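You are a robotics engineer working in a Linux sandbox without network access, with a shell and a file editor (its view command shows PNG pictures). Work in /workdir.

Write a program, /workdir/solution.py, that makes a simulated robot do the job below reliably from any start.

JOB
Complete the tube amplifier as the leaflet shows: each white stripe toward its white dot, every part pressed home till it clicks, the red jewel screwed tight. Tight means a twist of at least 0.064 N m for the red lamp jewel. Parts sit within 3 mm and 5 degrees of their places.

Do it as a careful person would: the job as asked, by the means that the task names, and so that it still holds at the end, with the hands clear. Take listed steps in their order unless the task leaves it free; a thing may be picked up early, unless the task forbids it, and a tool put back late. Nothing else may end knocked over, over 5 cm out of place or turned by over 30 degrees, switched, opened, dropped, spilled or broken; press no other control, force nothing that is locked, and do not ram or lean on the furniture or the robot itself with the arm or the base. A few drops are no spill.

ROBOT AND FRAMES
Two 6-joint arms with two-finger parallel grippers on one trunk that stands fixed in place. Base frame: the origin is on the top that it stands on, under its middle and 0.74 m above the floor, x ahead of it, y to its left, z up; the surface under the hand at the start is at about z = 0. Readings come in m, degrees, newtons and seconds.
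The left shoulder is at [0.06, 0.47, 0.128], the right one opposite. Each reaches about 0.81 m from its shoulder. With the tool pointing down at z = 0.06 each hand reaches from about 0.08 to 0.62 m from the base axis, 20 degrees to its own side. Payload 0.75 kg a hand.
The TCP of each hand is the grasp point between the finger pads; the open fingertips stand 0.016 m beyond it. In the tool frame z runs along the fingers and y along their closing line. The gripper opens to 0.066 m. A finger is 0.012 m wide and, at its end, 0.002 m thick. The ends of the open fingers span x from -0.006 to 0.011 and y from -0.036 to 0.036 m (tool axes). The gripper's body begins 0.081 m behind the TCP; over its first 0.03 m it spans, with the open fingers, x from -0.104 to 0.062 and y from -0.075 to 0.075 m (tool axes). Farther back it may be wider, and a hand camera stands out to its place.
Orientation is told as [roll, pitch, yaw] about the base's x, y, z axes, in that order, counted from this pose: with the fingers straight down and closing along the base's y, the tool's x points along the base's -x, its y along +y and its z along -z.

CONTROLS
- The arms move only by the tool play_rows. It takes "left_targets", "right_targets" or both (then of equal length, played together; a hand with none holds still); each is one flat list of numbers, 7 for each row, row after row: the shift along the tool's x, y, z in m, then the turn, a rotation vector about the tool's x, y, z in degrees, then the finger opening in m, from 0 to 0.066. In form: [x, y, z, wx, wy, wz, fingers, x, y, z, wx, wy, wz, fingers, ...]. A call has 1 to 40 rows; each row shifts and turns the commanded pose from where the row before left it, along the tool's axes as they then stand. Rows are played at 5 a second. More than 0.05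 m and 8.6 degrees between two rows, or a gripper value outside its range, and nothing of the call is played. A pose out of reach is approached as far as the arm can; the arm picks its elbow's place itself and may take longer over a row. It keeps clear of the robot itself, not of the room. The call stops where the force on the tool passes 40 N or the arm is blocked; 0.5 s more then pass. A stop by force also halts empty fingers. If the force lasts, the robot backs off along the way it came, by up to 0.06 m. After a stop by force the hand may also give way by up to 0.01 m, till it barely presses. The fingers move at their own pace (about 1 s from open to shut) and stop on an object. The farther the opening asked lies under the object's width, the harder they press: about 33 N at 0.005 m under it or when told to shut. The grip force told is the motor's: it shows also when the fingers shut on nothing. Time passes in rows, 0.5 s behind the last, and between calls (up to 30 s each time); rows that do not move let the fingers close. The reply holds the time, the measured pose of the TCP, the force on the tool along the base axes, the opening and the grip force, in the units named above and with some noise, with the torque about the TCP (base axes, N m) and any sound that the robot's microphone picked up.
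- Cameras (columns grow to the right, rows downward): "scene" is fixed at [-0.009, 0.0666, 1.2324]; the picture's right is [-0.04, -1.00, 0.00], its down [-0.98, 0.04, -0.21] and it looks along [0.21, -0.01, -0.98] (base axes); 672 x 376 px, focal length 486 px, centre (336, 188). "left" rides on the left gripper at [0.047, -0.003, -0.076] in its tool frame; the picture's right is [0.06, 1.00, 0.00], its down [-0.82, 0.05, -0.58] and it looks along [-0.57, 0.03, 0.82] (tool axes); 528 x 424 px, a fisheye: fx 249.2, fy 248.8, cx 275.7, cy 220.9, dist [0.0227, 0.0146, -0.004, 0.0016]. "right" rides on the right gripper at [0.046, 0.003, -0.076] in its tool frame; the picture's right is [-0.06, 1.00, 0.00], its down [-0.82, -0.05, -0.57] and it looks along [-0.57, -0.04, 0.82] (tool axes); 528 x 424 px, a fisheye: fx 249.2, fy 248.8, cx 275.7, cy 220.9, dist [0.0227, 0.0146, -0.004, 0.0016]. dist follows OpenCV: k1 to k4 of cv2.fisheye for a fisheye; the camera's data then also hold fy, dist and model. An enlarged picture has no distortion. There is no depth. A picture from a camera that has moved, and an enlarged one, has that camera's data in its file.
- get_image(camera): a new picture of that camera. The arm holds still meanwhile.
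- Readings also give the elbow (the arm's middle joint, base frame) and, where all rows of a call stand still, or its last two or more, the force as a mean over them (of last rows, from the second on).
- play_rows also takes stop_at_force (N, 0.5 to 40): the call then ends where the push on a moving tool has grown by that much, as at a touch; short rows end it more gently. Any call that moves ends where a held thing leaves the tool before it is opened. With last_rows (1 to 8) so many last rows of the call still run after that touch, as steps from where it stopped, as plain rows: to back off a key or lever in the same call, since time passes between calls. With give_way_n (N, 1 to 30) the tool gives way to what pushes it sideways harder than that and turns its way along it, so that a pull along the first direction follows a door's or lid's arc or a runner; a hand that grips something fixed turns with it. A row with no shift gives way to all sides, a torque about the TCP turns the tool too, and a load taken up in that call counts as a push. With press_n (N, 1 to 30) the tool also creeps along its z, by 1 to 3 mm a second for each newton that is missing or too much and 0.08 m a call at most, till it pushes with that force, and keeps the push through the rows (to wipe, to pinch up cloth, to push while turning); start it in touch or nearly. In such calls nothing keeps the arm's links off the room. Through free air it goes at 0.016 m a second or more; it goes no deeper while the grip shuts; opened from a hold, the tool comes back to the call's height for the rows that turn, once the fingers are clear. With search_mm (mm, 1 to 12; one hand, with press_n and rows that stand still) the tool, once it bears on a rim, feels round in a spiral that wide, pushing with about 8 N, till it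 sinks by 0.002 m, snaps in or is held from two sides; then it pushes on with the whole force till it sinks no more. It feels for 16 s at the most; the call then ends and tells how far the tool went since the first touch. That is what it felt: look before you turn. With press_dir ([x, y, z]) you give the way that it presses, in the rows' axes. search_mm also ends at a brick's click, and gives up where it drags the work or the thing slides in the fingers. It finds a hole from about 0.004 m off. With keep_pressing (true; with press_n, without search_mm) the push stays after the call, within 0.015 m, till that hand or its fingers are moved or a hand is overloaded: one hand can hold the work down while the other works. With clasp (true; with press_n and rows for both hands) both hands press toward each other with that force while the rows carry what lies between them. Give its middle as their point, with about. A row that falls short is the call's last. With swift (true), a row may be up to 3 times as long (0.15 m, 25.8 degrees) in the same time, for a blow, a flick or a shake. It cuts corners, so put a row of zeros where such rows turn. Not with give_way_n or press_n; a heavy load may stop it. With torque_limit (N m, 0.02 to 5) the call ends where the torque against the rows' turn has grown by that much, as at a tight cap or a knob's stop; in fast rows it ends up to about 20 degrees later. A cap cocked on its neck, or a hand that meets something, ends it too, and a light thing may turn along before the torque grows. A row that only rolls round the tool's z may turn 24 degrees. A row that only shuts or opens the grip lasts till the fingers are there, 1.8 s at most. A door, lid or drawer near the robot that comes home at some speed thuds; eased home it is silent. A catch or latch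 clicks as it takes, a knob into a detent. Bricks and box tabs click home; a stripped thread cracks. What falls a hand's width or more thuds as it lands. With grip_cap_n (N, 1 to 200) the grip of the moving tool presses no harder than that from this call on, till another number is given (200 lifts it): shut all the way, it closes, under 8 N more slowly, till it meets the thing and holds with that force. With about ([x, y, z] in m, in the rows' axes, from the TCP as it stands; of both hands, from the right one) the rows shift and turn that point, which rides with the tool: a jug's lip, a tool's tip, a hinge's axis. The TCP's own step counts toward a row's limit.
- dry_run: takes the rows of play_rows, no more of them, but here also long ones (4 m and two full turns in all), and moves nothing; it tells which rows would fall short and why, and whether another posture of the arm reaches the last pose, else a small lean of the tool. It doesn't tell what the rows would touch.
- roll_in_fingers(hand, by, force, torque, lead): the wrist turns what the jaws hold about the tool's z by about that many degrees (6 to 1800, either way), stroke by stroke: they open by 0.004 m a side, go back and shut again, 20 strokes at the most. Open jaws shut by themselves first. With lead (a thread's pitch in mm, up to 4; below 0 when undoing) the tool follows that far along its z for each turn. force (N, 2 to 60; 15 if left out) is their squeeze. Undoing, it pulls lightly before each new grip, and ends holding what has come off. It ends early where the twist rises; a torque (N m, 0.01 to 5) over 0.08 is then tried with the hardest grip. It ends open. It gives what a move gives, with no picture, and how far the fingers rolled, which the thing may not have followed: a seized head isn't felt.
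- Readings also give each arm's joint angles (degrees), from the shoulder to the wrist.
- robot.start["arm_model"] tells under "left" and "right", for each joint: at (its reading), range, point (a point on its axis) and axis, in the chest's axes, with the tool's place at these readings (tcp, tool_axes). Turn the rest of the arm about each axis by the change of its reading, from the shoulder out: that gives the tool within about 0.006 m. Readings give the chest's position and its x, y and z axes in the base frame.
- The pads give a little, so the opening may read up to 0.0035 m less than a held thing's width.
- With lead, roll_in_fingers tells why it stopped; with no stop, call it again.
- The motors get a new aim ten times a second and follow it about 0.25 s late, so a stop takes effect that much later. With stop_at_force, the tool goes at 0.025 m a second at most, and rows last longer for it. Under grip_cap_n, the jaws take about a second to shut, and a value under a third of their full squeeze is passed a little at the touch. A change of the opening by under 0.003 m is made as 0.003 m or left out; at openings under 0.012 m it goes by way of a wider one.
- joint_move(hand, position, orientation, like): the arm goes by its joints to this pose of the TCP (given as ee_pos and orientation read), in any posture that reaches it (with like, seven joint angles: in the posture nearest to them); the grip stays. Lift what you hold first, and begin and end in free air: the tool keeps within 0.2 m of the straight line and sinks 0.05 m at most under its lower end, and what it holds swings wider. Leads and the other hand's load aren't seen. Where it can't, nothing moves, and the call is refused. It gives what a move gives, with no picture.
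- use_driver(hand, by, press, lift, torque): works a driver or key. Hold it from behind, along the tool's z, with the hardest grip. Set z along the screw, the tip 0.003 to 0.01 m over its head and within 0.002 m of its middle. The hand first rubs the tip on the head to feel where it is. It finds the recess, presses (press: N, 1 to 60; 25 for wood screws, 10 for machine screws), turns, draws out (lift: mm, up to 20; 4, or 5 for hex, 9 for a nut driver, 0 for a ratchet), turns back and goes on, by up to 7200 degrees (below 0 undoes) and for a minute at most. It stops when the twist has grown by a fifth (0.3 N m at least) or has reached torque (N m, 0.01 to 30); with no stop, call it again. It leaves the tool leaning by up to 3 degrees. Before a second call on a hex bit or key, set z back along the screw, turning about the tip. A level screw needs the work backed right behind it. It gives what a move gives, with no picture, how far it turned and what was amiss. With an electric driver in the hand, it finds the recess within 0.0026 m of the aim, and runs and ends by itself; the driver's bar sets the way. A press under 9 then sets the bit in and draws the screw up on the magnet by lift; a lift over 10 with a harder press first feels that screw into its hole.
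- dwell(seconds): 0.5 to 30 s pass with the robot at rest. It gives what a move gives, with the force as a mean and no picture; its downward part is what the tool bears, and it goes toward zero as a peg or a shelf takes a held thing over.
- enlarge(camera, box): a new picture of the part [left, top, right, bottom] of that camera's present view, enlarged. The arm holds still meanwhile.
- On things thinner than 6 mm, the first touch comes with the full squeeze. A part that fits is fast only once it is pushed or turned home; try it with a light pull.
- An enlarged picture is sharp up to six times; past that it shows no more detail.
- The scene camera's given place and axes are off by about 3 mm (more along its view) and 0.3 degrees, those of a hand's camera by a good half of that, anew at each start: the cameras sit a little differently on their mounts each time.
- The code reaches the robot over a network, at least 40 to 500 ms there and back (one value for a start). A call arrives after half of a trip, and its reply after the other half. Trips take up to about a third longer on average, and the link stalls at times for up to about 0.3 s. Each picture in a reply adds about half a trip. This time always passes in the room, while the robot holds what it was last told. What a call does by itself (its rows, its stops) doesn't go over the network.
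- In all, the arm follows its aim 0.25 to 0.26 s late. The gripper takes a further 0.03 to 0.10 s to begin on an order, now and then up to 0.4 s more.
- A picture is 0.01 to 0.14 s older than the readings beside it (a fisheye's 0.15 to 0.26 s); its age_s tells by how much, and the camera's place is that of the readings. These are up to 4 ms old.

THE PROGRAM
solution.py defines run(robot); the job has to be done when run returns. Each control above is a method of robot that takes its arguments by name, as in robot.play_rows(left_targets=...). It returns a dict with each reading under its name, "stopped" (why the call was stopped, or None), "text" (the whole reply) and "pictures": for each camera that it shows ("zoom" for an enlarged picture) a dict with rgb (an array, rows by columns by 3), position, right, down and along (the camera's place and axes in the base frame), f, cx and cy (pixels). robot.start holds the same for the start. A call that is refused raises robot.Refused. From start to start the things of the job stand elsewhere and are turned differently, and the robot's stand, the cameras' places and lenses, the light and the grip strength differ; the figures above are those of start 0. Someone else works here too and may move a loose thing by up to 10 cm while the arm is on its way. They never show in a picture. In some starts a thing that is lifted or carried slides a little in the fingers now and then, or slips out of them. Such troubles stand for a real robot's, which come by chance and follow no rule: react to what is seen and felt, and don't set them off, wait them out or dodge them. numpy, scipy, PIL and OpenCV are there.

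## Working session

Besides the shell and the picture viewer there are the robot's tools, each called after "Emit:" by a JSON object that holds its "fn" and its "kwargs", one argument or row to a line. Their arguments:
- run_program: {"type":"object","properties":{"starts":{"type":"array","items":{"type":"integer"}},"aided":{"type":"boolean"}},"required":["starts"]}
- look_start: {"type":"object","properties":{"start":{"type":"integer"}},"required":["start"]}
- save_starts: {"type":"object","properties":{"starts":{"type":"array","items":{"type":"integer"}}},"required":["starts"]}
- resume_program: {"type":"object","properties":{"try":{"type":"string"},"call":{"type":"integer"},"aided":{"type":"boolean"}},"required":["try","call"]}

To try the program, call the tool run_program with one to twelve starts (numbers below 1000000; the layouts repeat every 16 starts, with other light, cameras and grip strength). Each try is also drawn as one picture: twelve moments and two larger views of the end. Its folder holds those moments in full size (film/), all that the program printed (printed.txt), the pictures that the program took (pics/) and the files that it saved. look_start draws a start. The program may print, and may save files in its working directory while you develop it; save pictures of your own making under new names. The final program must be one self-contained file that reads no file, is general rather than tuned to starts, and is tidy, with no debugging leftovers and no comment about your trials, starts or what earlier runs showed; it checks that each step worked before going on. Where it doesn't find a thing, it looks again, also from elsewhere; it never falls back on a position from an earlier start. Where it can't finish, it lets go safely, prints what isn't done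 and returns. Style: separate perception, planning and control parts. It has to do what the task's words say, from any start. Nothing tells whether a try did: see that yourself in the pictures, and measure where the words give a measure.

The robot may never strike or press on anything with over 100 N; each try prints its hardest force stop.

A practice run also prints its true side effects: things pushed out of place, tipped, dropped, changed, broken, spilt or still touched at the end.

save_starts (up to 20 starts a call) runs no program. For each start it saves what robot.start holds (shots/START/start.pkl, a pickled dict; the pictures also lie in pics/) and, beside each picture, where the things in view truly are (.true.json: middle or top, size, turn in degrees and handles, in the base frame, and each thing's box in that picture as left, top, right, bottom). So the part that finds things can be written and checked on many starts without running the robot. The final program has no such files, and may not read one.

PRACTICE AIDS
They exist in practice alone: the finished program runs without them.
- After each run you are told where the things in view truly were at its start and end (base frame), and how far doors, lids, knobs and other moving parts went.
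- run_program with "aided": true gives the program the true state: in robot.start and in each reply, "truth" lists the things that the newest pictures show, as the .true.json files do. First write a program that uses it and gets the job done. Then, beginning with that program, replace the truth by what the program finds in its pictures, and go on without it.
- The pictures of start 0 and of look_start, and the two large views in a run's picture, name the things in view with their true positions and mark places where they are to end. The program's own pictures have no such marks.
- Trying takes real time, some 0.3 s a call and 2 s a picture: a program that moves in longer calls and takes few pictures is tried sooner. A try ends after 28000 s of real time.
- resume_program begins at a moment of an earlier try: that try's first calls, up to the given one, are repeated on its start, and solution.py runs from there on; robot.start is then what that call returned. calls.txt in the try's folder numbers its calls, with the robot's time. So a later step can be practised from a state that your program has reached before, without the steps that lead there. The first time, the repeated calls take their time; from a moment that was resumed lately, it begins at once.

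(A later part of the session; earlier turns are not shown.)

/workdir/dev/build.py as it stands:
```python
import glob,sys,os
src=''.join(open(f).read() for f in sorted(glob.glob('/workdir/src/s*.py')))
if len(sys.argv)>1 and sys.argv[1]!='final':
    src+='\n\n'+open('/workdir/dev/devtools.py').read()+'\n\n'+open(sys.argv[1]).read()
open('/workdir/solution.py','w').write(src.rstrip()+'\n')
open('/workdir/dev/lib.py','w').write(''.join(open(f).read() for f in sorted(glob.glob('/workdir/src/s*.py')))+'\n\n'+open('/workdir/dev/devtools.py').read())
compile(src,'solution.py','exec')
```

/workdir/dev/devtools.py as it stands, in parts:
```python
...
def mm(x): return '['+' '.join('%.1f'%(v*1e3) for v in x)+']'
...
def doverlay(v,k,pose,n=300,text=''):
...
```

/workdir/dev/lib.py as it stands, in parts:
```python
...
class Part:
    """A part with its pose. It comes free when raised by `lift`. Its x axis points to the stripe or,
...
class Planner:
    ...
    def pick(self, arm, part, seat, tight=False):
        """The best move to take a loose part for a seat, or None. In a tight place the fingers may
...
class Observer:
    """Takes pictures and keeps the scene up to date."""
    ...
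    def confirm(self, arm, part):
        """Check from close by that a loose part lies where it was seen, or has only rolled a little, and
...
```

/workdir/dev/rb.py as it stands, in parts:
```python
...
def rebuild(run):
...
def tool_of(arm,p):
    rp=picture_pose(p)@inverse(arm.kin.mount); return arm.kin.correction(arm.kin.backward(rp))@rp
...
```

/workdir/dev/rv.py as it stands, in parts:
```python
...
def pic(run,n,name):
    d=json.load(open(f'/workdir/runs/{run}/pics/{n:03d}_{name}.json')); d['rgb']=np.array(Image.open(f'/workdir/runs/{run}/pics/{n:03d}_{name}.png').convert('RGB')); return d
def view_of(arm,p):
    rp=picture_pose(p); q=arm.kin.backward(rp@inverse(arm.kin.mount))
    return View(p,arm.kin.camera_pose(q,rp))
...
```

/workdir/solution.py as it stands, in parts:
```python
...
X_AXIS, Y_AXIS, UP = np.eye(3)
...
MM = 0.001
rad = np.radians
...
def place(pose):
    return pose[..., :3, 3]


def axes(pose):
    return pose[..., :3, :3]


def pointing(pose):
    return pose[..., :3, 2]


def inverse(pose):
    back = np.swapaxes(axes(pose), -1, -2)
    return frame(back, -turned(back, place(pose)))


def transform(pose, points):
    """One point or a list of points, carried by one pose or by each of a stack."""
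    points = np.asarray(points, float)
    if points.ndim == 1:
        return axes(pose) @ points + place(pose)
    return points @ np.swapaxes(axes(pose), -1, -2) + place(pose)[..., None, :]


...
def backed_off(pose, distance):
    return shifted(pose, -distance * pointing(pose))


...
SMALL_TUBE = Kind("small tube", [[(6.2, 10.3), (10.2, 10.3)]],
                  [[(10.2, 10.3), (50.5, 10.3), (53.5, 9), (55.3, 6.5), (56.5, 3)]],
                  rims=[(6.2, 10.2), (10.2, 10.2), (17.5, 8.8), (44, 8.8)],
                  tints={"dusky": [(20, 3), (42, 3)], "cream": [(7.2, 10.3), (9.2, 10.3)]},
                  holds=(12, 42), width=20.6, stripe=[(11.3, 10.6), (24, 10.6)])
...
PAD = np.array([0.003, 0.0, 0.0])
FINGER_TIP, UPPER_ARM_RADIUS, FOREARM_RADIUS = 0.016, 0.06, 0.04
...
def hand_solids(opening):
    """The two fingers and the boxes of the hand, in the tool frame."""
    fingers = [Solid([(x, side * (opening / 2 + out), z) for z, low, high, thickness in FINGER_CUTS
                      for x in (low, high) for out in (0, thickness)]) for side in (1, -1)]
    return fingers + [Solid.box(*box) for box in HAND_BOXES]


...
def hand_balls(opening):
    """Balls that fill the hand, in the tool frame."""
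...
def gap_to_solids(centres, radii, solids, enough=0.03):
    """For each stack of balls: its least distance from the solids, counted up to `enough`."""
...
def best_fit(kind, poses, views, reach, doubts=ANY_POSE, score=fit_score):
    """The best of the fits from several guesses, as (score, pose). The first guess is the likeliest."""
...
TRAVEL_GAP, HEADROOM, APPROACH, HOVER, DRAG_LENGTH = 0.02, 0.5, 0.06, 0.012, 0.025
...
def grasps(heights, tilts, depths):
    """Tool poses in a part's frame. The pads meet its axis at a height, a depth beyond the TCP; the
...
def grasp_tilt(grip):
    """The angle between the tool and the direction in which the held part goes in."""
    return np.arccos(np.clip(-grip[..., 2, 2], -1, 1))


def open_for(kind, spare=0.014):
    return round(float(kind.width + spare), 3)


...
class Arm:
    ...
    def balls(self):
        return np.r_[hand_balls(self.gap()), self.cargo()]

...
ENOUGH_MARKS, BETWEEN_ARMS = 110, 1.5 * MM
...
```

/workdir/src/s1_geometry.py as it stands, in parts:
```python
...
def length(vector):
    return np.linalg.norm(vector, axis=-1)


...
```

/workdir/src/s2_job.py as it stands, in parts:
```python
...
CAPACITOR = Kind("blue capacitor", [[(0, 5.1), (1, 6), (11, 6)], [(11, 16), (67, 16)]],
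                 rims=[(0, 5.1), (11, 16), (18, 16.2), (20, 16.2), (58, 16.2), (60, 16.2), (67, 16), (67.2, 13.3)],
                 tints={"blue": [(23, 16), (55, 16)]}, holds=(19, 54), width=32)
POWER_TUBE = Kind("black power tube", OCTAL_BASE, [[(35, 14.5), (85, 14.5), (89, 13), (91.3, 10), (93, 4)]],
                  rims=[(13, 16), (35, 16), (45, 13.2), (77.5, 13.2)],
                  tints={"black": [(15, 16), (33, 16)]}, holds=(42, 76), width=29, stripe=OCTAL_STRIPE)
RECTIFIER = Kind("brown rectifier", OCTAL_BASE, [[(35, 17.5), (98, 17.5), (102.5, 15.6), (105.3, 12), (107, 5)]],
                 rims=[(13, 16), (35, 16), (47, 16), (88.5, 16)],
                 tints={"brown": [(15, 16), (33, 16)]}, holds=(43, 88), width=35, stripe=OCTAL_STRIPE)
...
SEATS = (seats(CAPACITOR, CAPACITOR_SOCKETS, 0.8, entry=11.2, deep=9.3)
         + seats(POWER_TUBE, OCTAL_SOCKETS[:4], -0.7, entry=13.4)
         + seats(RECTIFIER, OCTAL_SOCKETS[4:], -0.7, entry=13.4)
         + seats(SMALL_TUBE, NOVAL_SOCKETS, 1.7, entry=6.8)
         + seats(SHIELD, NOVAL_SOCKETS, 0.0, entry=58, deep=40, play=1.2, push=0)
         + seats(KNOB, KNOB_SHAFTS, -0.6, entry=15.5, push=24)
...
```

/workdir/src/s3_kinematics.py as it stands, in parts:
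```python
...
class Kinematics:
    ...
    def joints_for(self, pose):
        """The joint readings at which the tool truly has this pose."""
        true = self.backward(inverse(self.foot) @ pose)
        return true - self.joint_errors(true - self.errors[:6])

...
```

```bash
cd /workdir; python3 dev/build.py dev/h5.py; cp dev/final_v2.py solution.py; cd dev; python3 rb.py 036_start183 & python3 rb.py 036_start189; wait; cat > t71.py <<'E'
from rb import *
run='036_start183'; cell=rebuild(run); Lf,Rt=cell.arms; k=SMALL_TUBE; out=[]
for a,b in ((1115,1117),(1130,1133),(1145,1143)):
    pa,pb=pic(run,a,'zoom'),pic(run,b,'zoom')
    # zoom pictures keep the camera's axes
    Tl,Tr=tool_of(Lf,pa),tool_of(Rt,pb); va,vb=view_of(Lf,pa),view_of(Rt,pb); vb.slack=BETWEEN_ARMS; va.blinds=[];vb.blinds=[]
    rel=inverse(Tl)@Tr
    print(a,'left at',mm(place(Tl)),'right at',mm(place(Tr)),'right in left frame',mm(place(rel)),'z',pointing(rel).round(2),'x',axes(rel)[:,0].round(2),'y',axes(rel)[:,1].round(2))
    if a==1145: continue
    best=[]
    for tilt in range(45,140,15):
        for h in (0.012,0.02,0.028):
            g=grasps([h],rad([tilt]),[0.01])[0][0]
            for gg in (g,grasps([h],rad([-tilt]),[0.01])[0][0]):
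                best.append(best_fit(k,[Tl@inverse(gg)],[va,vb],5*MM,score=shape_score))
    s,pose=max(best,key=lambda x:x[0])
    for nm,T in (('giver',Tl),('taker at goal',backed_off(Tr,-APPROACH))):
        G=inverse(pose)@T; print('  ',nm,'score %.2f'%s,'tilt %.0f'%np.degrees(grasp_tilt(G)),'tcp in part',mm(place(G)),'tip',mm(transform(G,PAD+UP*FINGER_TIP)),'x',axes(G)[:,0].round(2))
    T=backed_off(Tr,-APPROACH); balls=hand_balls(open_for(k))
    for back in (0,0.003,0.01,0.025):
        r=backed_off(inverse(Tl)@T,back); print('   gap',back,gap_to_solids(transform(r,balls[:,:3]),balls[:,3],hand_solids(open_for(k,0))).round(4))
    out+=[doverlay(v,k,pose,400) for v in (va,vb)]
cv2.imwrite('/workdir/pics/a.png',np.hstack(out)[...,::-1])
E
python3 t71.py
```

```text
[('blue capacitor', 0.78, '[-173.8 191.8 15.7]'), ('pointer knob', 0.76, '[-208.9 -395.4 9.5]'), ('pointer knob', 0.76, '[-66.9 -247.9 18.5]'), ('blue capacitor', 0.73, '[102.9 378.8 23.5]'), ('pointer knob', 0.69, '[122.3 -361.4 19.0]'), ('tube shield', 0.69, '[-46.6 -314.1 40.0]'), ('black power tube', 0.67, '[186.9 57.4 15.7]'), ('black power tube', 0.67, '[100.4 304.3 23.1]'), ('tube shield', 0.66, '[-131.6 -39.0 22.2]'), ('tube shield', 0.66, '[59.7 -391.9 20.9]'), ('brown rectifier', 0.64, '[-161.7 461.0 16.8]'), ('black power tube', 0.62, '[-11.4 246.3 56.5]'), ('red jewel', 0.61, '[-120.9 -342.8 19.7]'), ('black power tube', 0.61, '[-138.2 314.9 22.7]'), ('small tube', 0.6, '[150.6 -149.6 10.0]'), ('small tube', 0.6, '[-210.8 -141.1 10.0]'), ('small tube', 0.4, '[58.0 -343.6 19.0]')]
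[('pointer knob', 0.8, '[-247.5 -329.7 9.5]'), ('pointer knob', 0.77, '[-219.0 -184.8 9.5]'), ('tube shield', 0.77, '[-173.6 -298.1 19.2]'), ('blue capacitor', 0.73, '[-69.4 244.8 24.7]'), ('tube shield', 0.73, '[-88.0 -390.5 22.0]'), ('blue capacitor', 0.72, '[102.4 370.9 24.7]'), ('small tube', 0.72, '[88.2 -395.0 19.0]'), ('black power tube', 0.71, '[-132.4 467.3 15.7]'), ('pointer knob', 0.71, '[71.3 -308.2 18.4]'), ('brown rectifier', 0.7, '[41.2 335.6 26.2]'), ('black power tube', 0.7, '[144.5 211.9 18.9]'), ('small tube', 0.68, '[-146.3 -459.0 10.0]'), ('black power tube', 0.66, '[141.1 313.2 19.4]'), ('black power tube', 0.64, '[-11.7 246.1 56.6]'), ('tube shield', 0.63, '[-46.8 -314.2 40.0]'), ('red jewel', 0.59, '[64.1 -215.5 19.6]'), ('small tube', 0.58, '[-90.8 -257.7 19.0]')]
1115 left at [-171.6 -145.7 184.7] right at [-214.5 -214.5 162.1] right in left frame [-12.5 4.6 83.1] z [ 0.27  0.01 -0.96] x [ 0.96 -0.    0.27] y [ 0.   -1.   -0.01]
   giver score 0.72 tilt 120 tcp in part [11.0 -1.0 1.2] tip [-1.4 -0.9 11.8] x [0.5  0.   0.86]
   taker at goal score 0.72 tilt 75 tcp in part [-9.1 4.5 17.0] tip [7.1 4.7 15.9] x [0.25 0.   0.97]
   gap 0 -0.0025
   gap 0.003 -0.0015
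   gap 0.01 0.0025
   gap 0.025 0.017
1130 left at [-227.2 -104.8 138.1] right at [-216.4 -187.3 136.7] right in left frame [-29.1 -1.8 78.0] z [ 0.5   0.04 -0.86] x [ 0.86 -0.02  0.5 ] y [ 0.   -1.   -0.04]
   giver score 0.65 tilt 120 tcp in part [10.4 -1.0 1.2] tip [-1.9 -0.9 11.9] x [0.51 0.   0.86]
   taker at goal score 0.65 tilt 90 tcp in part [-11.6 -0.5 15.4] tip [4.4 -0.1 18.3] x [ 0.01 -0.01  1.  ]
   gap 0 0.0024
   gap 0.003 0.0033
   gap 0.01 0.0055
   gap 0.025 0.0159
1145 left at [-229.6 -90.4 154.3] right at [-235.4 -113.7 141.7] right in left frame [6.5 1.6 26.3] z [ 0.46 -0.01 -0.89] x [0.89 0.02 0.46] y [ 0.01 -1.    0.02]
```

```bash
cd /workdir/dev; cat > t72.py <<'E'
from rb import *
run='036_start189'; cell=rebuild(run); Lf,Rt=cell.arms; k=SMALL_TUBE; out=[]; sc=cell.scene
sc.loose=[p for p in sc.loose if p.kind not in (CAPACITOR,POWER_TUBE,RECTIFIER)]
for s in SEATS[:8]: sc.seated[s]=Part(s.kind,s.pose.copy(),stripe_seen=True)
for n,at in ((895,[88.2,-395,19]),(955,[-146.3,-459,10]),(997,[-90.8,-257.7,19])):
    p=pic(run,n,'zoom'); T=tool_of(Rt,p); v=view_of(Rt,p); v.blinds=[]
    part=min(sc.loose,key=lambda q:length(q.middle-np.array(at)*MM)); b=part.middle
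    Rt.pose=lambda T=T:T; Rt.joints=lambda T=T:Rt.kin.joints_for(T)
    O=Observer(cell); O.close_up=lambda *a:v
    print(n,O.confirm(Rt,part),'%.2f'%part.score,mm(part.middle-b),mm(part.middle),pointing(part.pose).round(2))
    m=cell.planner.pick(Rt,part,SEATS[8])
    for nm,P in (('as stood',backed_off(T,-APPROACH)),('replanned',m.pose)):
        G=inverse(part.pose)@P; C=inverse(G); ax=pointing(C); o=place(C); t=-(o[0]-PAD[0])/ax[0]
        print('  ',nm,'tilt %.0f'%np.degrees(grasp_tilt(G)),'axis crosses pads at',mm(o+t*ax),'height %.1f'%(t*1e3),'tool z',pointing(P).round(2),'y',axes(P)[:,1].round(2),'tips z',mm(transform(P,[[x,y,.016] for x in (-.003,.009) for y in (-m.opening/2,m.opening/2)])[:,2]),m.opening,'%.2f'%m.cost,Rt.kin.joints_for(P).round())
    out+=[doverlay(v,k,part.pose,400)]
cv2.imwrite('/workdir/pics/a.png',np.hstack(out)[...,::-1])
E
python3 t72.py
```

```text
895 True 0.70 [-0.2 -0.3 0.0] [88.0 -395.3 19.0] [-1.    0.09 -0.  ]
   as stood tilt 89 axis crosses pads at [3.0 -0.9 11.8] height 14.3 tool z [ 0.01 -0.04 -1.  ] y [-0.1  -0.99  0.04] tips z [14.1 15.5 14.2 15.6] 0.037 3.05 [  22.   21.  100.   -3.   61. -150.]
   replanned tilt 90 axis crosses pads at [3.0 0.0 10.0] height 19.5 tool z [-0.   -0.03 -1.  ] y [-0.09 -1.    0.03] tips z [12.4 13.6 12.4 13.6] 0.037 3.05 [  23.   21.  101.   -2.   61. -150.]
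955 True 0.70 [0.2 -0.3 -0.0] [-146.1 -459.3 10.0] [-0.99  0.14 -0.  ]
   as stood tilt 90 axis crosses pads at [3.0 -0.7 13.7] height 21.0 tool z [-0.02 -0.11 -0.99] y [ 0.13  0.98 -0.11] tips z [9.7 5.6 9.7 5.6] 0.037 3.43 [ 35. -15. 150.  -7.  51.  48.]
   replanned tilt 90 axis crosses pads at [3.0 0.0 12.5] height 19.5 tool z [-0.02 -0.11 -0.99] y [ 0.14  0.98 -0.11] tips z [8.6 4.4 8.6 4.4] 0.037 3.43 [ 35. -14. 150.  -7.  51.  48.]
997 True 0.68 [-0.1 0.1 -0.0] [-90.9 -257.6 19.0] [-0.76 -0.65  0.  ]
   as stood tilt 75 axis crosses pads at [3.0 2.7 12.1] height 12.0 tool z [ 0.16  0.21 -0.96] y [-0.65  0.76  0.06] tips z [15.5 17.8 12.4 14.7] 0.037 4.52 [ 54.   5. 126.  -1.  35.  16.]
   replanned tilt 75 axis crosses pads at [3.0 -0.0 12.5] height 12.0 tool z [ 0.16  0.21 -0.96] y [-0.65  0.75  0.06] tips z [16.0 18.3 12.9 15.2] 0.037 4.52 [ 55.   5. 126.  -1.  35.  16.]
```

```bash
cd /workdir && ls && cmp solution.py dev/final_v2.py && echo same && wc -l src/*
```

```text
data
dev
pics
runs
shots
solution.py
src
src_ctx10a
src_ctx12a
src_ctx4
src_ctx5
src_ctx7a
src_ctx8a
src_ctx9a
start0
same
    30 src/s0_head.py
   184 src/s1_geometry.py
   127 src/s2_job.py
   133 src/s3_kinematics.py
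   105 src/s3b_body.py
   186 src/s4_view.py
   267 src/s5_parts.py
   219 src/s5b_search.py
    69 src/s5c_obstacles.py
   489 src/s6_plan.py
   318 src/s7_arm.py
   200 src/s8_observe.py
   440 src/s9_steps.py
  2767 total
```

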